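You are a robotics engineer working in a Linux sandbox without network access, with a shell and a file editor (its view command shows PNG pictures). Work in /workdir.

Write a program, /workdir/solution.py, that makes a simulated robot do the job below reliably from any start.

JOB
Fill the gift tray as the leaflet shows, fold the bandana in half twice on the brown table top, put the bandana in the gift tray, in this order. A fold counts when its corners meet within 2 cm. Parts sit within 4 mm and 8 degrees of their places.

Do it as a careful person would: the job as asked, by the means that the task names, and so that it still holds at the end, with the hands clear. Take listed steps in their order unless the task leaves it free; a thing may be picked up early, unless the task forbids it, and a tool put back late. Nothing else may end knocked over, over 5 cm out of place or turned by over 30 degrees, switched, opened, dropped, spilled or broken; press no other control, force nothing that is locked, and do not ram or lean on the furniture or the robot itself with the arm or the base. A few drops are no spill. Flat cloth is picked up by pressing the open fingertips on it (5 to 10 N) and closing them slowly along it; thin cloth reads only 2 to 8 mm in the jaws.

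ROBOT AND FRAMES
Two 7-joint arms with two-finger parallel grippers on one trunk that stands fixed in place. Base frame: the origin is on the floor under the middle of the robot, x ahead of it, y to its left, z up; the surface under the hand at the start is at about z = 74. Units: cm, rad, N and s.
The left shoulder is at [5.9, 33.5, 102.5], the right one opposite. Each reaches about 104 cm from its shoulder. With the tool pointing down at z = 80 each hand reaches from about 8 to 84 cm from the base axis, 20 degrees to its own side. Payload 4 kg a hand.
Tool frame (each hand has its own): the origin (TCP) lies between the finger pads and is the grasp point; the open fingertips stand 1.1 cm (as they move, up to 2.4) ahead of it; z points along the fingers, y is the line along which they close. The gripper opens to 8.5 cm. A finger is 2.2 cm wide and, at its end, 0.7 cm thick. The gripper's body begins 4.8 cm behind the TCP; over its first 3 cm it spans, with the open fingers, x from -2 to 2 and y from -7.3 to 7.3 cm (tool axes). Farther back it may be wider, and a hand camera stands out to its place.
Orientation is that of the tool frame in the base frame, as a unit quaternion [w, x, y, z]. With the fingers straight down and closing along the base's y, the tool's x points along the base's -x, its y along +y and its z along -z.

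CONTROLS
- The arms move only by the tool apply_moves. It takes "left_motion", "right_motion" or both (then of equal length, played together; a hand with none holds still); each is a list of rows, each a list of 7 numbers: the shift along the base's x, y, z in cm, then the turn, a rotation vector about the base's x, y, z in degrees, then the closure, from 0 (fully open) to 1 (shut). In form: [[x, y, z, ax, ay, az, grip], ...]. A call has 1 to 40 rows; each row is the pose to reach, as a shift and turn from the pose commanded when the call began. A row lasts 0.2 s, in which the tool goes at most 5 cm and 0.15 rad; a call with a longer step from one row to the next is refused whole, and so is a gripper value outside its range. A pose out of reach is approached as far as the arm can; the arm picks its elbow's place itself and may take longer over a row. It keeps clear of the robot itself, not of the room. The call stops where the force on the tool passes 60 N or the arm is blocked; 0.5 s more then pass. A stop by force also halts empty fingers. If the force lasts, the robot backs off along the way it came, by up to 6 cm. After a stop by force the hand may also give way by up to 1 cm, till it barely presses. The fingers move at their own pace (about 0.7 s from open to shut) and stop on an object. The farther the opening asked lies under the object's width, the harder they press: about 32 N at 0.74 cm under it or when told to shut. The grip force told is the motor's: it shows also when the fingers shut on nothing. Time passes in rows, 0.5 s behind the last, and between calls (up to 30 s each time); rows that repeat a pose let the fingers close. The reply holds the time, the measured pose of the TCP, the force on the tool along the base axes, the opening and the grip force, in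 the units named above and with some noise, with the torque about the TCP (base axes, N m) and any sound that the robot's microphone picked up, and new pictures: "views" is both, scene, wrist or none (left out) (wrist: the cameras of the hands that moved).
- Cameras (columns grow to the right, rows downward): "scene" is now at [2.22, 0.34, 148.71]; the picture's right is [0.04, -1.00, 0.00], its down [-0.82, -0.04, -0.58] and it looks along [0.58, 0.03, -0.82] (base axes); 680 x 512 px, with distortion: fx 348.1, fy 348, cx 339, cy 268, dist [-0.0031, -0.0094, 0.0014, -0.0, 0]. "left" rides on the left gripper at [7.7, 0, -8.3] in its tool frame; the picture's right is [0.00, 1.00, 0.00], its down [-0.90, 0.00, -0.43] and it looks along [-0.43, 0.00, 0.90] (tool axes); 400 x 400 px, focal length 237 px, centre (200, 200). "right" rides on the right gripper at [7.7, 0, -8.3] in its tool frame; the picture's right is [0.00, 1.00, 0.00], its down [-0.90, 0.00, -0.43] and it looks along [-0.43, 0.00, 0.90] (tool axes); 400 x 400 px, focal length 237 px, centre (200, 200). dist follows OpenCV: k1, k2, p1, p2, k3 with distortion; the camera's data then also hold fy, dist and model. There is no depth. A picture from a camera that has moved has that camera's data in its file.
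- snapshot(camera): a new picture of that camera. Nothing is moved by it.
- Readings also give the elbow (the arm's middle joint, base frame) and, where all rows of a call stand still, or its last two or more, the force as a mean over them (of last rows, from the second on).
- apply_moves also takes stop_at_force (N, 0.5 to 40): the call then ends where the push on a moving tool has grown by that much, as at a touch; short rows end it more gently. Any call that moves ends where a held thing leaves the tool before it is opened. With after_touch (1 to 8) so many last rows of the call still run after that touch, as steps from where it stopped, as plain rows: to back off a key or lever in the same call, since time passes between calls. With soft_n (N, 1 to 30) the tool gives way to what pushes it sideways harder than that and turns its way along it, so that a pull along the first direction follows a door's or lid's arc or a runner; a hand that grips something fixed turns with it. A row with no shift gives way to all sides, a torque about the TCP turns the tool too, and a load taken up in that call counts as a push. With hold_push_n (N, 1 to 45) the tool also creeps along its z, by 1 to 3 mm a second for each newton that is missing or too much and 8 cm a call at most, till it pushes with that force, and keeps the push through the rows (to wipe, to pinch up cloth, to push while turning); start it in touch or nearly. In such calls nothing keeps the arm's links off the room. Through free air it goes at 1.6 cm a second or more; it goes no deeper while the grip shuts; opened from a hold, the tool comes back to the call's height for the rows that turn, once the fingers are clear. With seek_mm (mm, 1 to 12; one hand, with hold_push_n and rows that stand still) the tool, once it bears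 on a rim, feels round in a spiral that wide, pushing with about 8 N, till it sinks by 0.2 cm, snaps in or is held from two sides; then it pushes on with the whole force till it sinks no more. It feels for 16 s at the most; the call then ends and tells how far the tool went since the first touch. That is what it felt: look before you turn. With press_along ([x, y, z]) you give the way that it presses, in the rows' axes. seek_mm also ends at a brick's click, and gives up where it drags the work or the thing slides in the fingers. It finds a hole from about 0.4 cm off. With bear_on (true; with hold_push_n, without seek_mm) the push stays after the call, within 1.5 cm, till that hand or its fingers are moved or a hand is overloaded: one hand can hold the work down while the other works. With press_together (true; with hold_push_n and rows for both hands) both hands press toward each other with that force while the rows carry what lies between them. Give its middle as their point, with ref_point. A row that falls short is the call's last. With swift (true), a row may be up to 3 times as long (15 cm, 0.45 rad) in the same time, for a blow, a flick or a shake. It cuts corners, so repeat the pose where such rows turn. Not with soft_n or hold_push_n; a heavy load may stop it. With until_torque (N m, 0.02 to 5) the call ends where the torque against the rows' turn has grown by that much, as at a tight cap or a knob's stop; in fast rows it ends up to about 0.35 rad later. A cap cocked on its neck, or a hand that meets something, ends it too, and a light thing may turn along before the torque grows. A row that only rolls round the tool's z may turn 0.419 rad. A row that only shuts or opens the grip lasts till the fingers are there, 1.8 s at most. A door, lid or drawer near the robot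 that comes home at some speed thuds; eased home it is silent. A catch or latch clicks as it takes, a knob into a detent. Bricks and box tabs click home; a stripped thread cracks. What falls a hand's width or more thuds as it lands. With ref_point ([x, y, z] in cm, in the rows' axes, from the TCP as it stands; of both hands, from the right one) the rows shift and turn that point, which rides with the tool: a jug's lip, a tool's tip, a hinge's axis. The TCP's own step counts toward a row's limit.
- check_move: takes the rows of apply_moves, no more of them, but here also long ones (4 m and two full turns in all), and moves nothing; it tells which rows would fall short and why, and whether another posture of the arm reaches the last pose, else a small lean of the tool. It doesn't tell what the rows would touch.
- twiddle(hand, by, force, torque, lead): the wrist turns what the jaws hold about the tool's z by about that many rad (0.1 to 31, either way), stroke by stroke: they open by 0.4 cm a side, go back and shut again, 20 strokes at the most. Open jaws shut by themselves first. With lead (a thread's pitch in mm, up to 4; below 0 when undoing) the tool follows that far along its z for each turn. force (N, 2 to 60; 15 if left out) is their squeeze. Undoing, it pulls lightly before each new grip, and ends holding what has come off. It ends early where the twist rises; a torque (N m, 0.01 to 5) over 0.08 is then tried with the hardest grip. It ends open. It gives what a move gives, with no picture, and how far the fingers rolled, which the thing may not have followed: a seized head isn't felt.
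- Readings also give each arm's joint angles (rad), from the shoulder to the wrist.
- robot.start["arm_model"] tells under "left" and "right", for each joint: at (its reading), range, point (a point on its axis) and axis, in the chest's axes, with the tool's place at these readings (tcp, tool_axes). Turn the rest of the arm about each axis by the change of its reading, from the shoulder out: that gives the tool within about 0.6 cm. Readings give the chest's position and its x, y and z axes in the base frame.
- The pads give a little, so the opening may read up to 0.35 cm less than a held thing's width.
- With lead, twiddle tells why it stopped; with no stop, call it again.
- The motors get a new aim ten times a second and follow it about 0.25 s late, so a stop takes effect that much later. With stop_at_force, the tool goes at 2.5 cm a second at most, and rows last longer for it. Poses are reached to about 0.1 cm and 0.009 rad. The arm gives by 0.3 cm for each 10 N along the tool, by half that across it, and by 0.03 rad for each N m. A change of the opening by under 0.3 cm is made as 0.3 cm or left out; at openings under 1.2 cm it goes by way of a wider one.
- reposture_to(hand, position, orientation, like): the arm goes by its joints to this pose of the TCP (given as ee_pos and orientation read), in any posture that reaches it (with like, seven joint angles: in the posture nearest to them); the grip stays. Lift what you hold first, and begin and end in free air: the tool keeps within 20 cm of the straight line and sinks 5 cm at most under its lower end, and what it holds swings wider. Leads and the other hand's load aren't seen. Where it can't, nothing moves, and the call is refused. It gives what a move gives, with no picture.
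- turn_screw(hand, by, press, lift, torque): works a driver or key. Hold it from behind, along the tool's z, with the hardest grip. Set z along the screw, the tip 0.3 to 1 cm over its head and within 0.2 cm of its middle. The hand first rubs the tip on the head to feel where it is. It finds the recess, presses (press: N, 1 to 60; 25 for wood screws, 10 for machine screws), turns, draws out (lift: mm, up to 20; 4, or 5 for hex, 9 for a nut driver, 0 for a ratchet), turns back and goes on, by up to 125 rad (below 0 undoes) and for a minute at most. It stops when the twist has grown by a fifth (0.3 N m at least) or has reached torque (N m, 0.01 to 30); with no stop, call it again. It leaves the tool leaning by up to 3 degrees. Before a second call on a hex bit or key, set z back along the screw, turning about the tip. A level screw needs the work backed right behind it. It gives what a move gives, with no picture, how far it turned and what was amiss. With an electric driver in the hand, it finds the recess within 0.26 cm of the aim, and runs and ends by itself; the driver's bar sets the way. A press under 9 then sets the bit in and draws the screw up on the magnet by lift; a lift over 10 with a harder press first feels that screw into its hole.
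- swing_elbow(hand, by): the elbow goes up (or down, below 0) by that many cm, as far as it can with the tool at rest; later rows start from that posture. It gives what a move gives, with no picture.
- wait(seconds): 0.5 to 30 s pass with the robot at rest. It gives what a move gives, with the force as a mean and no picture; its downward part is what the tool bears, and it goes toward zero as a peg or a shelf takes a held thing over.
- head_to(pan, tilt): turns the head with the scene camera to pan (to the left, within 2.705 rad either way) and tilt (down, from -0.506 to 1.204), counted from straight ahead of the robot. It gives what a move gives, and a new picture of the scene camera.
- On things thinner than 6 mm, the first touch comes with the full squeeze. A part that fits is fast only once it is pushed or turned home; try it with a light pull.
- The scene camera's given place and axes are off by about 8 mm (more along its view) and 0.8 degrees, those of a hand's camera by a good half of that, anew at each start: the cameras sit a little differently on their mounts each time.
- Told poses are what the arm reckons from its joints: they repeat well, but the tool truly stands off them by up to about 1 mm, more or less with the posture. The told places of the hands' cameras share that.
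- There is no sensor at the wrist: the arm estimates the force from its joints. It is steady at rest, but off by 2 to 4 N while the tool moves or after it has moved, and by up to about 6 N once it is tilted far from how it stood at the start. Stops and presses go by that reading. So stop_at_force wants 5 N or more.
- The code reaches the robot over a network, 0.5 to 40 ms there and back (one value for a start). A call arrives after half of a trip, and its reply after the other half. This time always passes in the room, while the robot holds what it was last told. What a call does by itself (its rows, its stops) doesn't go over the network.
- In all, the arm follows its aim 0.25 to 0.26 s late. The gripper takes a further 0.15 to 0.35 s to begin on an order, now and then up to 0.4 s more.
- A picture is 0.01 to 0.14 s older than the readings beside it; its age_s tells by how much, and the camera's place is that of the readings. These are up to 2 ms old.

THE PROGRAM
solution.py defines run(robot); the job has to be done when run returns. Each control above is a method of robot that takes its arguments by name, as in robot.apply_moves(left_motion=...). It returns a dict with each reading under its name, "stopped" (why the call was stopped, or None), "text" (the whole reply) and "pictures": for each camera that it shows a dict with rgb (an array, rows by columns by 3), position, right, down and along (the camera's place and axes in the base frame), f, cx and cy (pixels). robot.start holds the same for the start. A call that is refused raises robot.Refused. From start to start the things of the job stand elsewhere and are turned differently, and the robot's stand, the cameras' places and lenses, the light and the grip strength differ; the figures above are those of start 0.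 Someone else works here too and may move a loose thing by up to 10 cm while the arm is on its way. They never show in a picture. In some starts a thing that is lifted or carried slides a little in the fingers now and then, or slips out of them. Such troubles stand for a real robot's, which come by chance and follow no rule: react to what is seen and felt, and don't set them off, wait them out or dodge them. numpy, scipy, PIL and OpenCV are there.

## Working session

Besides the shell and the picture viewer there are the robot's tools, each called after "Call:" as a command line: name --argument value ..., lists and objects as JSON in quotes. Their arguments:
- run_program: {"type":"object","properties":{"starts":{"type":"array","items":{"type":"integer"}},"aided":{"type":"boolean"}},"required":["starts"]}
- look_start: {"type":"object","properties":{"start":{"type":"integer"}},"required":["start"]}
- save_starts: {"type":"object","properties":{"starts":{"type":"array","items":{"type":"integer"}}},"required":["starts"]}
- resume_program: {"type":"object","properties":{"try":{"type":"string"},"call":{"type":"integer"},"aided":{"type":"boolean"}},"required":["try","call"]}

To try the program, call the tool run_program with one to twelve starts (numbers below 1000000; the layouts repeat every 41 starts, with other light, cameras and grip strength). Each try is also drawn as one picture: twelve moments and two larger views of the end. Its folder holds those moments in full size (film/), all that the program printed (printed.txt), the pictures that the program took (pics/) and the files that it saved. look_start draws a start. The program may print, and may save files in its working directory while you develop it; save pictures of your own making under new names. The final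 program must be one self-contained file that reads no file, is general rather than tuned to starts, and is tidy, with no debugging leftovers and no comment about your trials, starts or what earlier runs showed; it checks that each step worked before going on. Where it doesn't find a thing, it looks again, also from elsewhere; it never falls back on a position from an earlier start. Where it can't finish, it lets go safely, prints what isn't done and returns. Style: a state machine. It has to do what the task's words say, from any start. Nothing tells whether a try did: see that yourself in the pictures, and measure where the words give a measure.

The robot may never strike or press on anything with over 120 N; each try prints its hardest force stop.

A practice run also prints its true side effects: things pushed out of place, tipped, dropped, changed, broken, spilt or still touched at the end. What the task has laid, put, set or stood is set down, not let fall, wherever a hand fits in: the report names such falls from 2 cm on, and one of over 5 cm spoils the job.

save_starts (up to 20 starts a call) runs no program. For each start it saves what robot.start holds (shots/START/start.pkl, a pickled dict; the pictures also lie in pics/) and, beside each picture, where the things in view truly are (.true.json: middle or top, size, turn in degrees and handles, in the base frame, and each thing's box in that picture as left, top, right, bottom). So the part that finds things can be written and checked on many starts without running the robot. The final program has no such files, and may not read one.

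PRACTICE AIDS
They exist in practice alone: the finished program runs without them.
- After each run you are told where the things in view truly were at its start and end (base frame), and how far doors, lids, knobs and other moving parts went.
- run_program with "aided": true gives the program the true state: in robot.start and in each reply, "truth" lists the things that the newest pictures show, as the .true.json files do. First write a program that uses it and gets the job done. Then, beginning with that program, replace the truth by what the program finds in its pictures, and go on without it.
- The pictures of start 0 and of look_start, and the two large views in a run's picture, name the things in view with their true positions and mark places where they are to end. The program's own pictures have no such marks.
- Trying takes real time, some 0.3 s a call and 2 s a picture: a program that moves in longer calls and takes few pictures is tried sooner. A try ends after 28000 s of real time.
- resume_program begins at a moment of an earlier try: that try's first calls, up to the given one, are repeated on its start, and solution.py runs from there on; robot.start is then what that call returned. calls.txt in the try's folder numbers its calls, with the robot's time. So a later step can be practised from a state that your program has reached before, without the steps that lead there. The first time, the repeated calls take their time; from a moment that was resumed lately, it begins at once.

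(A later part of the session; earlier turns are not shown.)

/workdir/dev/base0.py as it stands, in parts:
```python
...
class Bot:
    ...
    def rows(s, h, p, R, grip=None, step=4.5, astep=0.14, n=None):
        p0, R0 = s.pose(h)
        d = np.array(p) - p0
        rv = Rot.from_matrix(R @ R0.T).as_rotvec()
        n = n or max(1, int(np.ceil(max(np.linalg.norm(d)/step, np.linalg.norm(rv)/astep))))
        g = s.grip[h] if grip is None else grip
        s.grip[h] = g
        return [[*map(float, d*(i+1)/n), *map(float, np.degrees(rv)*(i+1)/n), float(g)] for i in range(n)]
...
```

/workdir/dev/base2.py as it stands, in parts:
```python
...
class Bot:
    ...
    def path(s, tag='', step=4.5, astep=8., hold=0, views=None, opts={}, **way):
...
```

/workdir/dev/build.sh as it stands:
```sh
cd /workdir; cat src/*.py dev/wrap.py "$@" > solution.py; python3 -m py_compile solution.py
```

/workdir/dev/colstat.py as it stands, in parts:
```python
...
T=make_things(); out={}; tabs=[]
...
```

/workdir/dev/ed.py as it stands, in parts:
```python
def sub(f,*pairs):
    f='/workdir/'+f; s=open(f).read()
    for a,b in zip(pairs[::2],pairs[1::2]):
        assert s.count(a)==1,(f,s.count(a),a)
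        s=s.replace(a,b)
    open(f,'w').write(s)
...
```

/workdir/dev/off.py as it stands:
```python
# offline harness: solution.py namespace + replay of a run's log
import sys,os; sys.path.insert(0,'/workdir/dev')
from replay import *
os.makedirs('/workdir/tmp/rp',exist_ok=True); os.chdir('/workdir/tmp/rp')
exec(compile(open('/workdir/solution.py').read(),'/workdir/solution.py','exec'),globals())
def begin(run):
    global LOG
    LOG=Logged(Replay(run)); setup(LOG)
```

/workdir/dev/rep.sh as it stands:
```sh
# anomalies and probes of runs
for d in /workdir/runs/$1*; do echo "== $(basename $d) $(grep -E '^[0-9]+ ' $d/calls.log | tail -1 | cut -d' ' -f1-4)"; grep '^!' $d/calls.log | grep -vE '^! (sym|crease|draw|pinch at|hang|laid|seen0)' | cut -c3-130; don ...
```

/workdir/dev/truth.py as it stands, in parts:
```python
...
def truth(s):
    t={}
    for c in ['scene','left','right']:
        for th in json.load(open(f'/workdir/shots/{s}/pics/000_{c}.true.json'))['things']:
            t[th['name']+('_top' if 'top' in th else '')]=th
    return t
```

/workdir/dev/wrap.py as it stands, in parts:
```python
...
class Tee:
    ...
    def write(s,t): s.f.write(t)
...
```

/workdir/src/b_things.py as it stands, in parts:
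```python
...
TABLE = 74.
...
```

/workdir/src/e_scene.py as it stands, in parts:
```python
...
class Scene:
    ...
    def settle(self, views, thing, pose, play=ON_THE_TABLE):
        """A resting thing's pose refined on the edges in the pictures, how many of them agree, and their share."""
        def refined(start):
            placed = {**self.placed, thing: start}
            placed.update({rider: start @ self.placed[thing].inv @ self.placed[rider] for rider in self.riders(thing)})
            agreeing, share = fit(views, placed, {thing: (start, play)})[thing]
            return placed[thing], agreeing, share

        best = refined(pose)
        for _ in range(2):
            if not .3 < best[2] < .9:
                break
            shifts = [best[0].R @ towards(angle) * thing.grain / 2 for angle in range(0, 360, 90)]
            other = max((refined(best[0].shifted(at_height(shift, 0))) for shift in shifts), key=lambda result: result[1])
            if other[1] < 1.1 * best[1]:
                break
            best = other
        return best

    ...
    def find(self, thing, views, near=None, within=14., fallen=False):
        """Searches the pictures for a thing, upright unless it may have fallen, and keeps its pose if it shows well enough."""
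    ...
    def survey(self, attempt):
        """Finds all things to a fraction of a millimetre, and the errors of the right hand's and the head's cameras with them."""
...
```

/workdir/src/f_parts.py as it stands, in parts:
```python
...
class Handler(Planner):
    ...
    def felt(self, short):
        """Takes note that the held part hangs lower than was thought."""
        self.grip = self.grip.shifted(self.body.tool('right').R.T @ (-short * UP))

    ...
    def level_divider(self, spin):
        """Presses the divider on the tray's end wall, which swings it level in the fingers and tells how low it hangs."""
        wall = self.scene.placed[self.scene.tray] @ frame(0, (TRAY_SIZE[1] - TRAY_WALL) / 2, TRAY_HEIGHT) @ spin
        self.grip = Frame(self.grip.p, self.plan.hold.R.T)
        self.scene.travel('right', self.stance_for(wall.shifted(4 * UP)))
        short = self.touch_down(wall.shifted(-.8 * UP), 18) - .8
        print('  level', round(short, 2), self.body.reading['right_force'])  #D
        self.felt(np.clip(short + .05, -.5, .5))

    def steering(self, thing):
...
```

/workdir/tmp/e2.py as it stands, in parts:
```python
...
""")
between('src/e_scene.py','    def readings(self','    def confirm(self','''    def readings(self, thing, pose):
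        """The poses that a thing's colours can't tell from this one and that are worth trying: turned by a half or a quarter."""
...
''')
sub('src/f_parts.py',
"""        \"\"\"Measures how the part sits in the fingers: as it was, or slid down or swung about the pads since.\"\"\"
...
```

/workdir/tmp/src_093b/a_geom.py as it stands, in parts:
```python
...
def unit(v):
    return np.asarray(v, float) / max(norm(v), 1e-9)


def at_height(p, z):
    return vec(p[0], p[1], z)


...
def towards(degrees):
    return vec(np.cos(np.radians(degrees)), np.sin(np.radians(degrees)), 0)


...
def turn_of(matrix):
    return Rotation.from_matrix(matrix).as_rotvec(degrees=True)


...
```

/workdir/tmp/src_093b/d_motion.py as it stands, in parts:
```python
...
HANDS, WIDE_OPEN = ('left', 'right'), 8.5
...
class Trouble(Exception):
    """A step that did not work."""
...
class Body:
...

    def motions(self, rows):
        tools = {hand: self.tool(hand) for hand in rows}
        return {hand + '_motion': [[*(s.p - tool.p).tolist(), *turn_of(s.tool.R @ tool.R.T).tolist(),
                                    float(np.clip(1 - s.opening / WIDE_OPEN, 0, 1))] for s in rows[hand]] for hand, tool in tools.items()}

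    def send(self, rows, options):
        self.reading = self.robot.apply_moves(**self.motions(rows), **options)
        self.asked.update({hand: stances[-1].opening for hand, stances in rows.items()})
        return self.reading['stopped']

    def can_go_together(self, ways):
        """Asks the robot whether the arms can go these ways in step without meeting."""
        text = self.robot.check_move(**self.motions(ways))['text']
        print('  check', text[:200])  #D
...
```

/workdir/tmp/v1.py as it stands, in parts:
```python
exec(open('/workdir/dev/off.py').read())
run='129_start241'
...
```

```bash
cd /workdir && cat > tmp/ed1.py <<'E'
import sys; sys.path.insert(0,'/workdir/dev')
from ed import *
s=open('/workdir/src/d_motion.py').read()
a=s.index("    def motions(self, rows):"); b=s.index("    def send(self, rows, options):")
s=s[:a]+'''    def motions(self, rows):
        """Each hand's stances as the robot's rows: shifts and turns from where it is, going round the way that the yaw does."""
        motions = collections.defaultdict(list)
        for hand, stances in rows.items():
            tool, yaw = self.tool(hand), self.stance(hand).yaw
            for stance in stances:
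                spin, closure = turn_of(stance.tool.R @ tool.R.T), np.clip(1 - stance.opening / WIDE_OPEN, 0, 1)
                if abs(stance.yaw - yaw) > 90 and spin[2] * (stance.yaw - yaw) < 0:
                    spin = spin - 360 * unit(spin)
                motions[hand + '_motion'].append(np.r_[stance.p - tool.p, spin, closure].tolist())
        return motions

'''+s[b:]
open('/workdir/src/d_motion.py','w').write(s)
E
python3 tmp/ed1.py; cat src/b_things.py; sed -n 120,355p src/c_vision.py
```

```text
# ---------------------------------------------------------------- the things (cm)

TABLE = 74.
TRAY_SIZE, TRAY_HEIGHT, TRAY_WALL = (21.8, 28.4), 3., .4
SLOT_Y, INSERT_Y, BED_Y = 6.93, 10.86, -3.9       # the divider, the insert and the bandana in the tray
INSERT_TOP, POCKET_DEPTH, WELL_DEPTH = 3.8, 1.6, 1.6
POCKET_X = {'yellow': -8.2, 'green': -5.1, 'blue': -2., 'pink': 1.1}
WELL_X, PEG_X, PEG_TOP, RING_HEIGHT = 4.75, 8.39, 6.6, 1.5
CLOTH_SIDE, DOT_PITCH = 33., 2.82


class Thing:
    """A rigid thing: its shape and its looks.

    solids are its body, looks the coloured shapes by which it is found, edges the lines by which it is
    measured, spins the turns about its upright axis that leave it as it was, and rests the ways it may lie
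    other than upright. hoops are further edges of a round thing that show when it lies on its side.
    A pale thing's edges are lighter inside than outside, which tells them from others near by."""

    def __init__(self, name, solids, edges, spins=(0,), looks=None, grain=.45, rests=(), hoops=(), pale=False):
        self.name, self.solids, self.edges, self.spins, self.hoops, self.pale = name, solids, np.vstack(edges), spins, hoops, pale
        self.looks, self.grain, self.rests = looks or solids, grain, [Frame(), *rests]
        self.radius = norm(solids[0].mid[:2]) + norm(solids[0].half[:2])
        self.points = np.vstack([solid.skin(.7)[0] for solid in solids] + [self.edges[::2, :3]])

    def on_its_flank(self, pose):
        return self.solids[0].round and abs(pose.R[2, 2]) < .6

    def looks_in(self, pose):
        radius, _, half = self.solids[0].half
        return [Solid(0, 0, 2 * radius, 0, 2 * half, self.looks[0].colour)] if self.on_its_flank(pose) else self.looks

    def edges_in(self, pose, eye):
        if not self.on_its_flank(pose):
            return self.edges
        local, (radius, _, half) = pose.inv(eye), self.solids[0].half
        spread = np.degrees(np.arccos(radius / max(norm(local[:2]), radius)))
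        feet = [radius * towards(heading(local) + side * spread) for side in (1, -1)]
        return np.vstack([self.edges, *self.hoops, *(line(foot, foot + 2 * half * UP, .15) for foot in feet)])

    def distance(self, points, pose):
        local = pose.inv(points)
        return np.min([solid.distance(local) for solid in self.solids], 0)


def lying(rotation_vector, height):
    return Frame(height * UP, turn(rotation_vector))


def upright(pose):
    return pose.R[2, 2] > .8


def alike(pose, other, thing):
    """Whether two poses of a thing are the same for all that matters to a grip."""
    angle = min(norm(turn_of(pose.R @ frame(yaw=spin).R @ other.R.T)) for spin in thing.spins)
    return norm(pose.p - other.p) < .7 and angle < 8


def make_things():
    """Each thing stands on the origin of its own frame."""
    (width, length), any_spin = TRAY_SIZE, range(0, 360, 15)
    walls = [Solid(side * (width - TRAY_WALL) / 2, 0, (TRAY_WALL, length), 0, TRAY_HEIGHT) for side in (-1, 1)]
    walls += [Solid(0, side * (length - TRAY_WALL) / 2, (width, TRAY_WALL), 0, TRAY_HEIGHT) for side in (-1, 1)]
    ribs = [(i * 10.25, SLOT_Y + j * .85) for i in (-1, 1) for j in (-1, 1)]
    things = [
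        Thing('tray', walls + [Solid(0, 0, TRAY_SIZE, 0, TRAY_WALL)] + [Solid(x, y, (.5, .4), 0, TRAY_HEIGHT) for x, y in ribs],
              [box_edges((21.86, 28.4), 0, TRAY_HEIGHT)],
              looks=[Solid(0, 0, TRAY_SIZE, 0, TRAY_HEIGHT, 'pale')], grain=2., pale=True),
        Thing('divider', [Solid(0, 0, (20.9, 1.2), 0, 3.6, 'gold')],
              [box_edges((20.9, 1.22), 0, 3.56)] + [line((x, -.61, z), (x, .61, z), .15) for x in (-10.45, 10.45) for z in (0, 3.56)], (0, 180), grain=.8,
              rests=[lying((90, 0, 0), .6), lying((0, 7.2, 0), 1.3), lying((0, 0, 0), TRAY_HEIGHT - TRAY_WALL)]),
        Thing('insert', [Solid(0, 0, (20, 5.6), 0, INSERT_TOP, 'red'), Solid(PEG_X, 0, 1.5, INSERT_TOP, PEG_TOP, 'red')],
              [box_edges((20, 5.56), 0, INSERT_TOP), circle(WELL_X, 0, INSERT_TOP, 3.3), circle(PEG_X, 0, PEG_TOP, 1.5)]
              + [rectangle(x, 0, INSERT_TOP, (2.48, 1.67)) for x in POCKET_X.values()]
              + [circle(x, -1.85, INSERT_TOP, 1.2) for x in POCKET_X.values()], grain=1., rests=[lying((90, 0, 0), 2.8)]),
        Thing('pot', [Solid(0, 0, 3.2, 0, 3.3)], [circle(0, 0, 0, 3.15), circle(0, 0, 3.2, 3.22)], any_spin,
              looks=[Solid(0, 0, 3.2, 2.2, 3.2, 'pale')], rests=[lying((0, 90, 0), 1.6)],
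              hoops=[circle(0, 0, z, 3.2) for z in (2.08, 2.44)]),
        Thing('leaflet', [Solid(0, 0, (42, .4), 0, 29.7)], [line((-21, 0, 0), (21, 0, 0))]),
        Thing('left hand', [Solid(0, 0, (4, 12), -5, 2.5), Solid(0, 0, (8, 14.6), -30, -5), Solid(7.7, 0, (4, 4), -11, -7.5)],
              [line((0, 0, -30), (0, 0, 0))])]
    for colour in POCKET_X:
        body, cap = Solid(0, 0, (2.4, 1.6), 0, 3.5, 'gold' if colour == 'yellow' else colour), Solid(0, 0, 1.3, 3.5, 5, 'gold')
        things.append(Thing(colour, [body, cap], [box_edges((2.37, 1.53), 0, 3.43), circle(0, 0, 4.93, 1.3)], (0, 180),
                            rests=[lying((90, 0, 0), .8), lying((0, 90, 0), 1.2)]))
    for name, looks in (('gold ring', Solid(0, 0, 2.6, .4, RING_HEIGHT, 'gold', 1.5)), ('silver ring', Solid(0, 0, 2.7, 1.4, 1.45, 'pale', 1.8))):
        things.append(Thing(name, [Solid(0, 0, 2.6, 0, RING_HEIGHT)], [circle(0, 0, 1.46, 2.61), circle(0, 0, 1.46, 1.93)],
                            any_spin, looks=[looks], grain=.3, rests=[lying((0, 90, 0), 1.3)],
                            hoops=[circle(0, 0, .02, 2.61), circle(0, 0, .02, 1.93)]))
    return {thing.name: thing for thing in things}
        """A mask of the pixels that the arms, the fingers and the placed things take up."""
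        mask = np.zeros(self.rgb.shape[:2], np.uint8)
        corners = np.array(list(itertools.product((-1, 1), repeat=3)))
        shapes = [(pose, solid, 1.5 if thing.name == 'leaflet' else .3) for thing, pose in placed.items() for solid in thing.solids]
        for pose, solid, margin in shapes + [(self.tool, solid, 0) for solid in self.shades]:
            points = pose(solid.mid + corners * (solid.half + margin))
            if self.eye.inv(points)[:, 2].max() > 1:
                cv2.fillConvexPoly(mask, cv2.convexHull(np.round(self.project(points)).astype(np.int32)), 1)
        for point in self.limbs:
            depth = self.eye.inv(point)[2]
            if depth > 12:
                cv2.circle(mask, np.round(self.project(point)).astype(int).tolist(), int(8 * self.f[0] / depth), 1, -1)
        return mask > 0

    def cloth(self):
        """A mask of the bandana with its white pattern."""
        return filled(self.colour['teal'])

    def pattern(self):
        """A mask of the white pattern in a picture from close over the bandana, where nothing else is so poor in red."""
        red, green, _ = np.moveaxis(self.rgb, 2, 0)
        teal = red < .7 * green
        return filled(teal) & ~teal & (red > .75 * np.median(green[teal]))


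class Finder:
    """Finds a thing by colour: a pose is good where its shape covers its colours and just outside they end.

    It isn't sought where the others are, but for those that it may lie on; on the tray's cream only white counts as pale."""

    def __init__(self, thing, views, others, below=()):
        self.thing, self.views, self.maps = thing, views, []
        for view in views:
            unknown = view.cover({other: others[other] for other in others if other not in below}) | view.colour['black'] | view.cloth()
            pale = np.where(view.cover({other: others[other] for other in below}), view.colour['white'], view.colour['pale'])
            masks, against = {**view.colour, 'pale': pale}, np.where(view.colour['brown'], -1, -.3)
            self.maps.append(np.array([np.pad(np.where(masks[solid.colour], 1, against) * ~unknown, 1) for solid in thing.looks]))

    def skin(self, looks, grow):
        skins = [solid.grown(grow).skin(self.thing.grain) for solid in looks]
        parts = [(points, areas, np.full(len(points), index)) for index, (points, areas) in enumerate(skins)]
        points, areas, colour = (np.concatenate(column) for column in zip(*parts))
        scatter = np.random.default_rng(0).uniform(-.4, .4, points.shape) * self.thing.grain
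        return points + np.cross(scatter, areas / norm(areas, axis=1, keepdims=True)), areas, colour

    def rate(self, skins, R, p):
        """For each pose its score, and the share of its visible area that shows its colours."""
        sums = np.zeros((2, 3, len(p)))
        for view, evidence in zip(self.views, self.maps):
            eye = view.eye
            spin, shift = (eye.R.T @ R).astype(np.float32), eye.inv(p).astype(np.float32)
            for k, (points, areas, colour) in enumerate(skins):
                q = spin @ points.T.astype(np.float32) + shift[:, :, None]
                depth = np.maximum(q[:, 2], 2)
                area = np.maximum(-((spin @ areas.T.astype(np.float32)) * q).sum(1), 0) / depth ** 3 * view.f[0] ** 2
                u, v = (np.clip(q[:, i] / depth * view.f[i] + view.centre[i] + 1.5, 0, view.size[i] + 1).astype(int) for i in (0, 1))
                found = evidence[colour, v, u]
                sums[k] += (area * found).sum(1), (area * (found > 0)).sum(1), (area * (found != 0)).sum(1)
        (score, coloured, seen), (_, coloured_wide, seen_wide) = sums
        spill = np.clip((coloured_wide - coloured) / np.maximum(seen_wide - seen, .15 * seen + 1), 0, 1)
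        return score + .3 * coloured - 1.2 * spill * coloured, coloured / (seen + 10)

    def spots(self, z, rng):
        """Places at the level z within the blobs of the thing's colour; the middle of a blob of about its size counts most."""
        spots, chances = [], []
        for view, evidence in zip(self.views, self.maps):
            _, labels, blobs, centres = cv2.connectedComponentsWithStats((evidence[0, 1:-1, 1:-1] > 0).astype(np.uint8))
            v, u = np.nonzero(labels)
            area = blobs[labels[v, u], cv2.CC_STAT_AREA] * (norm(view.ground(np.c_[u, v], z) - view.eye.p, axis=1) / view.f[0]) ** 2
            ratio = area / (4 * self.thing.looks[0].half[0] * self.thing.looks[0].half[1])
            inward = (rng.uniform(size=len(u)) ** .3 * (ratio < 3))[:, None]
            spots.append(view.ground(np.c_[u, v] * (1 - inward) + centres[labels[v, u]] * inward, z))
            chances.append(np.minimum(3 * ratio, 1) / np.maximum(ratio / 3, 1) ** 2)
        return np.vstack(spots), np.concatenate(chances)

    def search(self, allowed, floor, rest, rng=np.random.default_rng(0)):
        """The best pose in this way of resting whose place passes the test allowed, and its share; None if nothing shows.

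        With no floor given, the thing may be tilted from that way and lie on top of others."""
        looks, loose = self.thing.looks_in(rest), floor is None
        height, skins = rest(looks[0].mid)[2], [self.skin(looks, grow) for grow in (0, .7 * self.thing.grain)]
        levels = TABLE + height + np.linspace(0, 5, 9)[:None if loose else 1]
        spots, chances = (np.concatenate(column) for column in zip(*(self.spots(z, rng) for z in levels)))
        chances = chances * allowed(spots)
        if not chances.any():
            return None
        count, swing = int(np.clip(np.count_nonzero(chances), 400, 2500)), 50 / self.thing.radius
        tries = np.c_[spots[rng.choice(len(spots), count, p=chances / chances.sum())], rng.normal(size=(count, 3)) * (999, 15 * loose, 15 * loose)]
        for spread in np.repeat((2., 1.4, 1., .7, .5, .3, .2, .12, .07), 1 + loose):
            if not loose:
                tries[:, 2] = floor(tries) + height
            R = Rotation.from_euler('ZYX', tries[:, 3:], degrees=True).as_matrix() @ rest.R
            p = tries[:, :3] - R @ looks[0].mid
            score, share = self.rate(skins, R, p)
            order = np.argsort(-np.where(allowed(p), score, -np.inf))[:int(4 + 25 * spread)]
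            scatter = spread * self.thing.grain * vec(1, 1, 1, swing, loose * swing, loose * 20)
            tries = np.vstack([tries[order], np.repeat(tries[order], 8, 0) + rng.normal(size=(8 * len(order), 6)) * scatter])
            tries[len(order)::4, 3] += 90 * (spread > .9)
        return Frame(p[order[0]], R[order[0]]), share[order[0]]


class Match:
    """The edges of a picture that lie nearest to the visible edges of a thing, within about sigma pixels."""

    def __init__(self, view, thing, placed, sigma):
        self.view, self.thing, pose = view, thing, placed[thing]
        edges = thing.edges_in(pose, view.eye.p)
        rays = edges[:, :3] - pose.inv(view.eye.p)
        end_on = np.abs((rays * edges[:, 3:]).sum(1)) > .95 * norm(rays, axis=1)
        edges = edges[view.sees(pose(edges[:, :3]), placed, thing) & ~end_on]
        self.points, self.count, self.agreeing = edges[:, :3], len(edges), 0
        if not len(edges):
            return
        pixels = view.project(pose(self.points))
        along = view.project(pose(self.points + .05 * edges[:, 3:])) - pixels
        self.normals = along[:, ::-1] * (1, -1) / np.maximum(norm(along, axis=1, keepdims=True), 1e-9)
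        steps = np.arange(-3 * sigma - 1, 3 * sigma + 1.01, .5)
        profile = view.sample(pixels[:, None] + self.normals[:, None] * steps[:, None])
        change, steps = profile[:, 2:] - profile[:, :-2], steps[1:-1]
        slope = norm(change, axis=2)
        if thing.pale:
            slope *= (change[..., 2] > 0) | (edges[:, 5:] > 0)
        peak = np.pad((slope[:, 1:-1] >= slope[:, 2:]) & (slope[:, 1:-1] >= slope[:, :-2]), ((0, 0), (1, 1)))
        k = np.clip((peak * np.minimum(slope, 30) * np.exp(-.5 * (steps / sigma) ** 2)).argmax(1), 1, len(steps) - 2)
        rows = np.arange(len(k))
        before, top, after = slope[rows, k - 1], slope[rows, k], slope[rows, k + 1]
        offset = steps[k] + .25 * (before - after) / np.minimum(before - 2 * top + after, -1e-6) * peak[rows, k]
        self.pixels = pixels + self.normals * offset[:, None]
        self.weights = np.clip((top - 3) / 12, 0, 1) * peak[rows, k]
        self.agreeing = int(((self.weights > .2) & (np.abs(offset) < 1.3)).sum())

    def linear(self, pose):
        """The misses in pixels, and how they change with the thing's pose and with the camera's mount."""
        eye, points = self.view.eye, pose(self.points)
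        q = eye.inv(points)
        across = self.normals * self.view.f / q[:, 2:]
        a = np.c_[across, -(across * q[:, :2]).sum(1) / q[:, 2]]
        world = a @ eye.R.T
        miss = ((self.view.project(points) - self.pixels) * self.normals).sum(1)
        return miss, np.c_[world, np.radians(np.cross(points - pose.p, world))], -np.c_[a, np.radians(np.cross(q, a))]


def freedom(shifts, turns, axes=np.eye(3)):
    """How far a pose may be off along and about the given axes (cm, degrees), as the weights of a prior."""
    return np.kron(np.eye(2), axes) @ np.diag(1 / np.r_[shifts, turns] ** 2) @ np.kron(np.eye(2), axes.T)


ON_THE_TABLE, ANYHOW = freedom((3, 3, .02), (.02, .02, 30)), freedom((1, 1, 1), (20, 20, 20))


def solve(matches, placed, priors, sigma, camera=None):
    """Moves the things in priors (thing: expected pose and freedom), and the camera's mount, onto the matches."""
    slot = {thing: np.arange(6) + 6 * k + 6 for k, thing in enumerate(priors)}
    for _ in range(3):
        H, g = np.zeros((6 + 6 * len(slot),) * 2), np.zeros(6 + 6 * len(slot))
        H[:6, :6] = np.eye(6) * (3 if camera else 1e12)
        g[:6] = 3 * camera.mount if camera else 0
        for thing, (expected, weight) in priors.items():
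            H[np.ix_(slot[thing], slot[thing])] = weight
            g[slot[thing]] = weight @ np.r_[placed[thing].p - expected.p, turn_of(placed[thing].R @ expected.R.T)]
        for match in matches:
            if match.count:
                miss, by_pose, by_mount = match.linear(placed[match.thing])
                J, index = np.c_[by_mount, by_pose], np.r_[:6, slot[match.thing]]
                weight = match.weights / (1 + (miss / (.6 * sigma)) ** 2) ** 2
                H[np.ix_(index, index)] += J.T @ (weight[:, None] * J)
                g[index] += J.T @ (weight * miss)
        step = -np.linalg.solve(H, g)
        for thing, index in slot.items():
            placed[thing] = placed[thing].shifted(step[index[:3]]).turned(step[index[3:]])
        if camera:
            camera.mount = camera.mount + step[:6]


def fit(views, placed, priors, camera=None, sigmas=(4, 3, 2, 1.4, 1)):
    """Fits the things in priors to the pictures' edges. Tells for each how many edge points agree, and their share."""
    catch = min(view.f[0] / norm(view.eye.p - placed[thing].p) * thing.pale for view in views for thing in priors)
    for sigma in [wide for wide in (10, 6.5) if wide < catch] + list(sigmas):
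        matches = [Match(view, thing, placed, sigma) for view in views for thing in priors]
        solve(matches, placed, priors, sigma, camera)
    result = {}
    for thing in priors:
        agreeing, count = np.sum([(m.agreeing, m.count) for m in matches if m.thing is thing], 0)
        result[thing] = agreeing, agreeing / max(count, 1)
    return result


def find_leaflet(view, others):
    """The leaflet's pose by its foot: a pale line as long as itself, with bare table before it and beside it."""
    x, y = np.meshgrid(np.arange(30, 130, .5), np.arange(-100, 60, .5), indexing='ij')
    pixels, known = view.project(np.stack([x, y, 0 * x + TABLE], -1)), ~view.cover(others) & ~view.cloth()
    contrast = view.sample(pixels, (known * (view.colour['pale'] * 1. - view.colour['brown'])).astype(np.float32)) * view.inside(pixels)
    offsets, best = np.stack(np.meshgrid(*[np.arange(-30, 30.1, .5)] * 2, 0, indexing='ij'), -1)[:, :, 0], (.55, None)
    for yaw in range(-130, -49, 2):
        along, behind, _ = np.moveaxis(frame(yaw=yaw).inv(offsets), -1, 0)
        face, front = (np.abs(along) < 20.5) & (behind > 0) & (behind < 1.5), (np.abs(along) < 21) & (behind < 0) & (behind > -1.5)
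        beside = (np.abs(along) > 22) & (np.abs(along) < 27) & (behind > 0) & (behind < 1.5)
        score = cv2.filter2D(contrast, -1, .4 * face / face.sum() - .3 * front / front.sum() - .3 * beside / beside.sum())
        k = np.unravel_index(score.argmax(), score.shape)
        if score[k] > best[0]:
            best = score[k], frame(x[k], y[k], TABLE, yaw) @ Frame(R=turn((-27, 0, 0)))
    print('  leaflet', best[0], best[1] and (best[1].p, heading(best[1].R[:, 0])))  #D
    return best[1]


def divider_slip(view, pose):
    """How far the held divider is off this pose along itself, by where its gold ends under the camera."""
    end, steps = np.sign(pose.inv(view.eye.p)[0]), np.arange(-1.6, 1.61, .04)
    pixels = view.project(pose([[(end * (10.45 + step), 0, z) for step in steps] for z in (0, 3.56)]))
    gold = view.sample(pixels, view.colour['gold'].astype(np.float32)).min(0)
    last = np.argmax(np.cumsum(gold - .5))
    return end * steps[last] if 5 < last < len(steps) - 5 and view.inside(pixels[:, last + 4]).all() else 0.


def lid_shows(view, pose):
    """Whether the dark band under the pot's lid is at the end of it where this pose has the lid."""
    facing, heights = heading(pose.inv(view.eye.p)), np.arange(.3, 2.91, .1)
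    points = pose([[1.6 * towards(facing + aside) + z * UP for z in heights] for aside in range(-30, 31, 10)])
    blue = view.sample(view.project(points))[..., 2].mean(0)
    return heights[np.argmax(ndimage.grey_closing(blue, 9) - blue)] > 1.6


def rib_signs(views, placed, tray):
    """How much more the tray's walls show ribs where its pose expects them than at the other end."""
    signs = []
    for end in (1, -1):
        total = 1e-6
        for view, side in itertools.product(views, (-1, 1)):
            grid = np.stack(np.meshgrid(side * np.linspace(10.1, 10.4, 4), end * (SLOT_Y + np.arange(-2, 2.01, .1)), (2.4, 2.95),
                                        indexing='ij'), -1)
            points = placed[tray](grid.transpose(0, 2, 1, 3).reshape(8, -1, 3))
            if view.sees(points[-1], {t: pose for t, pose in placed.items() if t is not tray}).all():
                light = np.log(view.sample(view.project(points)).mean(2) + 4).reshape(4, 2, -1).mean(0)
                total += np.abs(light - ndimage.gaussian_filter1d(light, 6, mode='nearest'))[:, 6:-6].mean()
        signs.append(total)
    return signs[0] / signs[1]
```

```bash
cd /workdir && sed -n 1,75p runs/129_start236/calls.log | cut -c1-200
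```

```text
STATE survey None 0
1 repos t8.0 r10 hand=left pos[-0.41  0.34  0.86  1.71 -0.27  1.22  0.3 ] 
2 repos t15.1 r19 hand=right p[-0.42  0.34  0.86  1.71 -0.27  1.22  0.3 ] 
3 head_ t16.2 r22 pan=-0.1 tilt=0.95 
4 snaps t0.0 r24 camera=scene 
  found insert 0.96 298 0.77 [53.82 -5.28 74.  ] 116.6 [ 0. -0.  1.]
  found insert 0.96 369 0.96 [53.79 -5.26 74.  ] -63.6 [-0.  0.  1.]
  found divider 0.92 148 0.99 [59.87  9.38 74.  ] -173.3 [ 0. -0.  1.]
  found tray 0.98 142 0.81 [ 53.78 -29.93  74.  ] 79.7 [-0.  0.  1.]
  leaflet 0.90777093 (array([ 77.5, -11.5,  74. ]), np.float64(-80.0))
5 apply t20.9 r31  r[12] [ 53.84 -29.9  101.  ] F[-0.2, -0.6, -0.7] w8.51 g0.1 q[ 0.4  1.3 -0. ] 
6 snaps t0.0 r32 camera=right 
7 apply t23.4 r36  r[10] [ 50.73  -8.3  101.99] F[1.0, -0.3, 0.7] w8.51 g0.1 q[ 0.6  1.4 -1.5] 
8 snaps t0.0 r38 camera=right 
9 apply t25.2 r41  r[6] [53.8  -5.21 87.99] F[1.3, 1.4, -0.7] w8.51 g0.0 q[ 0.4  1.1 -1. ] 
10 snaps t0.0 r42 camera=right 
11 apply t30.0 r49  r[21] [53.78 -5.26 88.03] F[-1.9, 0.1, 1.1] w8.51 g0.1 q[-0.2  1.1  1.2] 
12 snaps t0.0 r54 camera=right 
13 apply t31.9 r57  r[7] [ 50.81   2.72 101.99] F[1.2, 1.7, -0.8] w8.51 g0.1 q[-0.3  1.5  1.6] 
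14 snaps t0.0 r59 camera=right 
  found insert 0.98 159 0.59 [55.01 -4.81 74.  ] 116.4 [-0.  0.  1.]
  found insert 0.98 182 0.76 [54.89 -4.54 74.  ] -63.8 [-0. -0.  1.]
  found tray 0.99 45 0.63 [ 56.63 -30.87  74.  ] 79.6 [0. 0. 1.]
  found insert 0.98 160 0.47 [54.83 -5.46 74.  ] 117.0 [0. 0. 1.]
  found insert 0.98 273 0.78 [54.62 -5.16 74.01] -63.9 [-0. -0.  1.]
  found divider 0.98 112 0.82 [60.75  9.96 74.  ] -173.7 [-0. -0.  1.]
  found insert 0.98 74 0.24 [55.07 -5.49 74.  ] 116.2 [-0. -0.  1.]
  found insert 0.98 126 0.39 [54.98 -5.53 74.  ] -63.6 [0. 0. 1.]
  found insert 0.96 110 0.36 [54.74 -4.55 74.  ] -63.7 [ 0. -0.  1.]
  found insert 0.96 76 0.24 [54.59 -4.27 74.  ] 115.5 [-0.  0.  1.]
  found insert 0.97 310 0.86 [54.78 -5.03 74.01] -63.8 [0. 0. 1.]
  found insert 0.97 194 0.53 [54.66 -4.8  74.  ] 116.3 [0. 0. 1.]
  found divider 0.98 119 0.91 [60.89 10.09 74.  ] -173.8 [-0.  0.  1.]
mount [-0.04 -0.26  1.07 -0.27 -0.2  -0.23] [('insert', (np.int64(1526), np.float64(0.9688888888888889))), ('divider', (np.int64(339), np.float64(0.9685714285714285))), ('tray', (np.int64(229), np.flo
  leaflet 0.9096111 (array([ 79.5, -12. ,  74. ]), np.float64(-80.0))
ribs 7.8134885
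  found green 0.7 386 0.94 [42.03 -5.03 74.  ] 14.8 [0. 0. 1.]
  found blue 0.75 231 0.98 [ 35.02 -20.85  74.  ] 39.5 [0. 0. 1.]
  found pink 0.56 230 0.94 [36.12  7.2  74.  ] 88.6 [ 0. -0.  1.]
  found yellow 0.92 267 0.97 [42.05  5.14 74.  ] 113.9 [-0. -0.  1.]
  found pot 0.96 150 1.0 [ 70.76 -11.26  74.01] 108.5 [0. 0. 1.]
  found gold ring 0.88 191 1.0 [40.17 -9.71 73.99] -17.9 [-0.  0.  1.]
  found silver ring 0.91 255 1.0 [41.36 -0.15 74.  ] -73.1 [-0. -0.  1.]
mount [-0.04 -0.27  1.08 -0.27 -0.21 -0.26]
STATE find_parts None 0
STATE fetch_tray None 0
STATE next_part None 0
STATE take_part divider 0
  plan divider 1.5 [-1.93  0.    3.44] lean [9.94 1.13] [1.76 9.84] yaw 186 260
15 apply t48.0 r110  r[20] [61.56  9.76 84.36] F[0.9, 1.2, 0.0] w2.84 g0.1 q[ 0.2  1.1 -0.5] 
16 snaps t0.0 r111 camera=right 
  confirm divider 111 0.97 [-0.   -0.08 -0.01]
17 apply t48.9 r113  r[1] [62.04  9.75 81.32] F[1.5, 0.4, 0.3] w2.84 g0.1 q[ 0.2  1.1 -0.5] 
18 apply t51.5 r117 stop_at_force=7 r[9] [62.84  9.87 77.45] F[2.7, 0.7, 0.1] w2.84 g0.0 q[ 0.2  1.  -0.5] 
19 apply t52.8 r119  r[1] [62.86  9.88 77.52] F[2.8, 0.2, -0.2] w1.21 g33.0 q[ 0.2  1.  -0.5] 
  take [0.07 0.02 0.  ] width 1.21 33.0
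20 snaps t0.0 r120 camera=right 
  held 28 1.0 [-0.05 -0.01 -0.  ] [-0.02 -0.   -0.09]
21 apply t53.8 r122  r[2] [62.82  9.92 79.01] F[-0.4, 1.0, 0.6] w1.21 g32.5 q[ 0.2  1.  -0.5] 
STATE seat_part divider 0
22 apply t57.2 r130  r[14] [ 50.48 -27.27  90.4 ] F[0.3, 1.2, 0.3] w1.21 g33.3 q[-0.4  0.9  1.3] 
23 snaps t0.0 r131 camera=right 
  held 28 1.0 [ 0.11 -0.01  0.03] [-0.01 -0.   -0.06]
  host 33 0.8 [-0.26  0.1   0.  ] [0.   0.   0.02]
24 apply t58.8 r134  r[5] [ 43.22 -25.93  84.46] F[0.9, 1.4, 0.2] w1.21 g33.0 q[-0.4  0.6  1.3] 
25 apply t63.7 r142 stop_at_force=18 r[22] [ 43.3  -25.97  79.1 ] F[1.6, 0.5, 1.4] w1.21 g32.9 q[-0.3  0.4  1.3] 
  level -1.34 [1.6, 0.5, 1.4]
26 apply t65.5 r145  r[6] [ 50.17 -27.27  89.95] F[1.3, -0.9, 1.4] w1.21 g33.4 q[-0.4  0.9  1.3] 
27 snaps t0.0 r147 camera=right 
  held 16 0.75 [-0.13  0.02 -0.02] [ 0.04 -0.    0.  ]
  host 36 0.88 [-0.38  0.05  0.  ] [-0.    0.    0.09]
28 apply t67.1 r150  r[5] [ 49.81 -27.04  82.44] F[2.4, 0.3, 0.8] w1.21 g33.3 q[-0.3  0.6  1.3] 
29 apply t68.8 r153 stop_at_force=6 r[6] [ 49.9  -27.03  80.73] F[0.2, 2.0, 1.6] w1.21 g32.7 q[-0.3  0.6  1.2] 
30 apply t77.3 r169 stop_at_force=14 r[40] [ 49.95 -27.08  80.28] F[0.4, 1.6, 2.0] w1.21 g33.0 q[-0.3  0.6  1.2] stopped in row 40 (right hand): the force on the tool changed by as much as was asked; 
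  seat divider 2.93 [0.4, 1.6, 2.0]
```

```bash
cd /workdir && nproc && cat > tmp/ed1.py <<'E'
import sys; sys.path.insert(0,'/workdir/dev')
from ed import *
sub('src/e_scene.py','''            shifts = [best[0].R @ towards(angle) * thing.grain / 2 for angle in range(0, 360, 90)]
''','''            lengths = (.5, 1.1) if thing is self.tray else (.5,)        # the tray's rim is easily taken for the edge of its floor
            shifts = [best[0].R @ towards(angle) * thing.grain * length for angle in range(0, 360, 90) for length in lengths]
''')
sub('src/f_parts.py','''        self.felt(np.clip(short + .05, -.5, .5))
''','''        if short < -1:
            raise Trouble('the tray is not where it was')
        self.felt(np.clip(short + .05, -.5, .5))
''')
E
python3 tmp/ed1.py; sh dev/build.sh dev/e_job.py; cat > tmp/v2.py <<'E'
exec(open('/workdir/dev/off.py').read())
import io,contextlib,time
for run in sys.argv[1:]:
    begin(run); f=io.StringIO(); t0=time.time()
    with contextlib.redirect_stdout(f):
        try: scene.survey(0)
        except Exception as e: print('mount EXC',e)
    t=LOG.truth.get('tray'); p=scene.placed[scene.tray]
    m=[l for l in f.getvalue().split('\n') if l.startswith('mount')][0]
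    print(run, t and p.R.T@(p.p-at_height(t['centre'],TABLE)), m[m.find("'tray'"):].replace('np.int64','').replace('np.float64','')[:24], round(time.time()-t0))
E
ls -d runs/129* | xargs -n1 basename | OMP_NUM_THREADS=1 xargs -P 4 -n 1 python3 tmp/v2.py; grep -h '  level' runs/12*/calls.log | awk '{print $2}' | sort -n | tr '\n' ' '
```

```text
2
129_start228 [0.05 0.09 0.01] 'tray', ((235), (0.91085 23
129_start227 [-0.04 -0.03  0.01] 'tray', ((271), (0.82370 24
129_start233 [-0.05 -0.04 -0.03] 'tray', ((180), (0.84507 27
129_start231 [ 0.02 -0.02 -0.03] 'tray', ((278), (0.89389 29
129_start235 [ 0.01  0.12 -0.01] 'tray', ((183), (0.78879 24
129_start236 [ 0.02 -0.03 -0.03] 'tray', ((335), (0.95714 27
129_start239 [ 0.01 -0.03 -0.01] 'tray', ((224), (0.875)) 25
129_start240 [ 0.13 -0.15 -0.  ] 'tray', ((280), (0.85626 27
129_start241 [ 0.04 -0.15 -0.03] 'tray', ((337), (0.89389 21
129_start243 [-0.01 -0.02 -0.03] 'tray', ((124), (0.87943 19
129_start242 [-0.03 -0.02 -0.02] 'tray', ((299), (0.87941 21
129_start244 [-0.1   0.   -0.04] 'tray', ((251), (0.88380 19
-1.34 -1.29 -1.25 -1.24 -1.17 -1.03 -1.0 -0.84 -0.71 -0.04 -0.03 -0.01 0.01 0.01 0.02 0.02 0.02 0.02 0.03 0.03 0.03 0.03 0.03 0.04 0.04 0.04 0.06 0.07 0.07 0.08 0.09 0.11 0.21 0.26 0.28 0.31 1.14 2.0 
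```

```bash
cd /workdir && grep  '  level' runs/12*/calls.log | awk '$3<-0.5 || $3>0.5' | cut -c1-100; sed -i 's/        if short < -1:$/        if short < -.7:/' src/f_parts.py; sh dev/build.sh; grep -n "short < -" solution.py; sh dev/rep.sh 129 | cut -c1-150
```

```text
runs/126_start229/calls.log:  level 2.0 [-0.4, 0.6, 2.3]
runs/126_start229/calls.log:  level 1.14 [1.1, -0.7, 2.2]
runs/129_start236/calls.log:  level -1.34 [1.6, 0.5, 1.4]
runs/129_start236/calls.log:  level -1.0 [0.2, 0.1, 7.9]
runs/129_start236/calls.log:  level -1.24 [2.6, 0.5, 1.1]
runs/129_start236/calls.log:  level -1.03 [0.4, 1.7, 5.7]
runs/129_start236/calls.log:  level -0.84 [-0.9, 1.1, 10.9]
runs/129_start236/calls.log:  level -1.29 [-0.5, 1.0, 0.6]
runs/129_start236/calls.log:  level -1.17 [-1.6, 2.4, 3.8]
runs/129_start236/calls.log:  level -0.71 [-2.3, 1.1, 15.1]
runs/129_start236/calls.log:  level -1.25 [0.6, -0.5, -2.2]
1606:        if short < -.7:
== 129_start227 257 repos t449.3 r1479
slid in hand green [0.01 0.02 0.32] 0.9
seen1 pairs 0.5(0.3 -0.2 0.3) 0.5(0.5 0.0 0.2) top 75.1
seen2 1.1 al 0.4 -0.2 -0.6 0.4 sd 0.2 -0.0 -0.2 0.0 top 75.9
seen2 0.6 al 0.1 0.0 0.0 -0.1 sd 0.3 -0.1 -0.2 0.1 top 77.4
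seen2 0.6 al 0.1 -0.0 -0.0 -0.0 sd 0.3 -0.1 -0.2 0.1 top 76.6 0.0
END divider 0.08 -0.13 -0.00 insert 0.01 0.04 -0.00 | cloth 0.6 at -0.3 0.4 top 76.6 real 1479
== 129_start228 265 repos t467.7 r1484
centre [0.42 0.07 0.05]
seen1 pairs 0.4(0.2 -0.2 0.3) 0.6(0.6 -0.1 0.2) top 75.3
seen2 1.0 al 0.0 0.3 -0.6 0.2 sd -0.2 0.6 -0.0 -0.3 top 76.4
seen2 0.6 al -0.1 0.0 0.1 -0.1 sd -0.1 0.3 0.0 -0.2 top 77.2
seen2 0.6 al -0.0 0.1 0.1 -0.2 sd -0.1 0.3 -0.0 -0.2 top 77.2 0.0
END divider -0.04 -0.15 -0.00 insert -0.02 0.13 -0.00 green -0.12 -0.17 -0.00 | cloth 0.6 at 0.1 0.3 top 77.2 real 1484
== 129_start231 282 repos t502.0 r1604
seen1 pairs 0.5(0.3 -0.2 0.3) 0.5(0.5 0.0 0.1) top 75.2
seen2 1.1 al 0.4 0.1 -0.7 0.2 sd 0.1 0.2 -0.2 -0.2 top 75.9
slid [ 64.61 -49.05] 10 [ 64.61 -49.05] -65 [-0.19  0.12]
seen2 0.5 al 0.1 0.0 -0.1 -0.1 sd 0.2 0.1 -0.1 -0.1 top 76.7
seen2 0.5 al 0.1 0.0 -0.1 -0.0 sd 0.2 0.1 -0.2 -0.1 top 76.4 0.0
slid [ 64.68 -49.15] -64 [ 64.61 -49.05] 10 [-0.12  0.1 ]
END insert 0.12 0.19 -0.00 gold ring -0.17 -0.03 0.00 silver ring -0.09 -0.14 0.00 | cloth 0.5 at -0.2 -0.1 top 76.4 real 1603
== 129_start233 677 repos t462.3 r2889
seen1 pairs 0.4(0.3 -0.1 0.3) 0.4(0.4 0.0 0.2) top 75.1
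fold_again None there is no room for the second fold
seen1 pairs 0.4(0.3 -0.1 0.3) 0.4(0.4 0.0 0.2) top 75.1
fold_again None there is no room for the second fold
seen1 pairs 0.4(0.3 -0.1 0.3) 0.4(0.4 0.0 0.2) top 75.1
fold_again None there is no room for the second fold
seen1 pairs 0.4(0.3 -0.1 0.3) 0.4(0.4 0.0 0.2) top 75.1
fold_again None there is no room for the second fold
seen1 pairs 0.4(0.3 -0.1 0.3) 0.4(0.4 0.0 0.2) top 75.1
fold_again None there is no room for the second fold
seen1 pairs 0.4(0.3 -0.1 0.3) 0.4(0.4 0.0 0.2) top 75.1
fold_again None there is no room for the second fold
seen1 pairs 0.4(0.3 -0.1 0.3) 0.4(0.4 0.0 0.2) top 75.1
fold_again None there is no room for the second fold
seen1 pairs 0.4(0.3 -0.1 0.3) 0.4(0.4 0.0 0.2) top 75.1
fold_again None there is no room for the second fold
seen1 pairs 0.4(0.3 -0.1 0.3) 0.4(0.4 0.0 0.2) top 75.1
fold_again None there is no room for the second fold
GAVE UP the second fold
END divider -0.06 -0.19 -0.00 insert 0.04 0.10 -0.00 silver ring -0.05 -0.16 0.00 | cloth 33.5 at 17.4 68.6 top 75.1 real 2889
== 129_start235 283 repos t494.2 r1477
rim green 0 1.68
seat_part gold ring the right hand was stopped: stopped in row 5 (right hand): the held thing left the tool; t
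seen1 pairs 0.5(0.4 -0.1 0.2) 0.5(0.5 -0.1 0.2) top 75.1
seen2 0.8 al 0.3 0.2 -0.5 0.1 sd 0.0 0.2 -0.1 -0.2 top 76.3
seen2 1.0 al -0.2 -0.2 0.6 -0.2 sd 0.1 0.0 -0.1 -0.1 top 77.5
seen2 0.8 al -0.2 -0.2 0.5 -0.1 sd 0.1 0.0 -0.0 -0.1 top 76.6 0.0
END insert -0.05 0.01 -0.00 | cloth 0.8 at -0.0 0.4 top 76.6 real 1476
== 129_start236 240 repos t881.4 r1768
rim divider 0 2.93
cannot leave divider
set down divider [61. -2. 74.] 1.51
rim divider 0 2.8
rim divider 1 0.86
cannot leave divider
set down divider [61. -2. 74.] 2.09
rim divider 0 3.29
rim divider 1 3.64
rim divider 2 4.12
set down divider [61. -2. 74.] 1.46
not seated insert
not seated twice insert
push_part insert there is no way to grip or push the insert
push_part insert there is no way to grip or push the insert
push_part insert there is no way to grip or push the insert
push_part insert there is no way to grip or push the insert
push_part insert there is no way to grip or push the insert
push_part insert there is no way to grip or push the insert
push_part insert there is no way to grip or push the insert
push_part insert there is no way to grip or push the insert
push_part insert there is no way to grip or push the insert
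GAVE UP seating the insert
END divider 0.07 -2.03 -0.00 insert -0.03 -1.80 1.20 yellow 39.09 8.49 -2.60 green 26.05 6.74 -2.60 blue 6.17 10.89 -2.60 pink 3
== 129_start239 263 repos t477.3 r1470
seen1 pairs 0.5(0.4 -0.1 0.2) 0.5(0.4 0.2 0.2) top 75.2
seen2 1.1 al 0.3 0.0 -0.7 0.3 sd 0.1 0.2 -0.3 -0.1 top 76.1
slid [ 56.79 -54.42] -54 [ 56.79 -54.42] -69 [-0.03 -0.25]
seen2 0.6 al 0.1 -0.1 -0.0 0.1 sd 0.2 0.1 -0.3 -0.0 top 77.1
seen2 0.6 al 0.1 -0.1 -0.1 0.0 sd 0.2 0.1 -0.3 0.0 top 76.5 0.0
END divider 0.04 -0.15 -0.00 insert 0.02 0.13 -0.00 yellow -0.01 -0.17 -0.00 gold ring -0.09 0.13 0.00 | cloth 0.6 at 0.3 0.0 to
== 129_start240 250 repos t430.0 r1505
slid in hand green [ 0.01 -0.    0.28] 0.94
seen1 pairs 0.4(0.4 -0.1 0.1) 0.4(0.4 0.0 0.2) top 74.8
seen2 1.2 al 0.3 0.0 -0.7 0.3 sd 0.4 -0.0 -0.3 -0.0 top 77.2
seen2 0.7 al 0.2 -0.1 -0.2 0.1 sd 0.3 -0.1 -0.3 0.1 top 77.8
seen2 0.7 al 0.2 0.0 -0.2 -0.0 sd 0.3 -0.1 -0.3 0.0 top 76.9 0.0
END divider 0.14 -0.13 -0.00 insert 0.08 0.04 -0.00 | cloth 0.7 at 0.2 -0.1 top 76.9 real 1504
== 129_start241 308 repos t530.3 r1640
seen1 pairs 0.4(0.2 -0.2 0.3) 0.5(0.5 -0.1 0.2) top 75.1
seen2 0.9 al 0.3 0.0 -0.5 0.2 sd 0.1 0.1 -0.1 -0.2 top 76.1
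slid [ 56.68 -38.13] -1 [ 56.68 -38.13] 74 [-0.08  0.24]
seen2 0.5 al 0.1 -0.0 -0.0 -0.0 sd 0.1 0.0 -0.1 -0.1 top 77.1
seen2 0.5 al 0.0 -0.0 -0.0 0.0 sd 0.1 0.1 -0.0 -0.1 top 76.6 0.0
return_tray None the tray cannot be moved
return_tray None the tray cannot be moved
return_tray None the tray cannot be moved
return_tray None the tray cannot be moved
return_tray None the tray cannot be moved
return_tray None the tray cannot be moved
return_tray None the tray cannot be moved
return_tray None the tray cannot be moved
return_tray None the tray cannot be moved
GAVE UP putting the tray back
END insert 0.12 0.05 -0.00 | cloth 0.5 at 0.0 -0.3 top 76.6 real 1639
== 129_start242 254 repos t439.9 r1504
slid in hand blue [0.02 0.03 0.36] 0.92
seen1 pairs 0.3(0.2 0.1 0.2) 0.4(0.3 -0.2 0.2) top 75.2
seen2 0.8 al 0.1 0.0 -0.4 0.2 sd 0.1 0.1 -0.3 0.0 top 76.1
seen2 0.5 al 0.0 -0.1 -0.0 0.0 sd 0.1 0.0 -0.2 0.0 top 77.1
seen2 0.5 al 0.0 -0.1 -0.0 0.0 sd 0.1 0.0 -0.2 0.0 top 76.4 0.0
END insert 0.02 -0.04 -0.00 | cloth 0.5 at -0.1 0.3 top 76.4 real 1503
== 129_start243 253 repos t460.8 r1472
slid in hand blue [-0.   -0.04  0.49] 0.92
seen1 pairs 0.4(0.3 -0.1 0.3) 0.5(0.5 0.0 0.2) top 75.1
seen2 0.9 al 0.3 0.0 -0.5 0.2 sd 0.1 0.2 -0.1 -0.1 top 76.1
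seen2 0.5 al 0.1 -0.1 -0.0 0.0 sd 0.2 -0.0 -0.1 -0.0 top 77.1
seen2 0.5 al 0.1 -0.1 -0.0 0.0 sd 0.2 -0.0 -0.1 -0.0 top 76.4 0.0
END insert 0.08 0.05 -0.00 | cloth 0.5 at -0.2 -0.1 top 76.4 real 1471
== 129_start244 267 repos t467.0 r1423
seen1 pairs 0.5(0.4 -0.2 0.2) 0.6(0.6 -0.1 0.1) top 75.3
seen2 0.7 al -0.2 0.1 -0.1 0.3 sd -0.2 0.2 0.1 -0.1 top 76.2
slid [ 57.88 -42.75] 151 [ 57.88 -42.75] 166 [ 0.23 -0.03]
seen2 0.5 al -0.0 0.1 0.1 -0.1 sd -0.1 0.1 -0.0 0.0 top 77.2
seen2 0.5 al -0.0 0.0 0.1 -0.1 sd -0.1 0.1 0.0 -0.0 top 77.0 0.0
END insert 0.06 0.08 -0.00 | cloth 0.5 at 0.1 -0.2 top 77.0 real 1423
```

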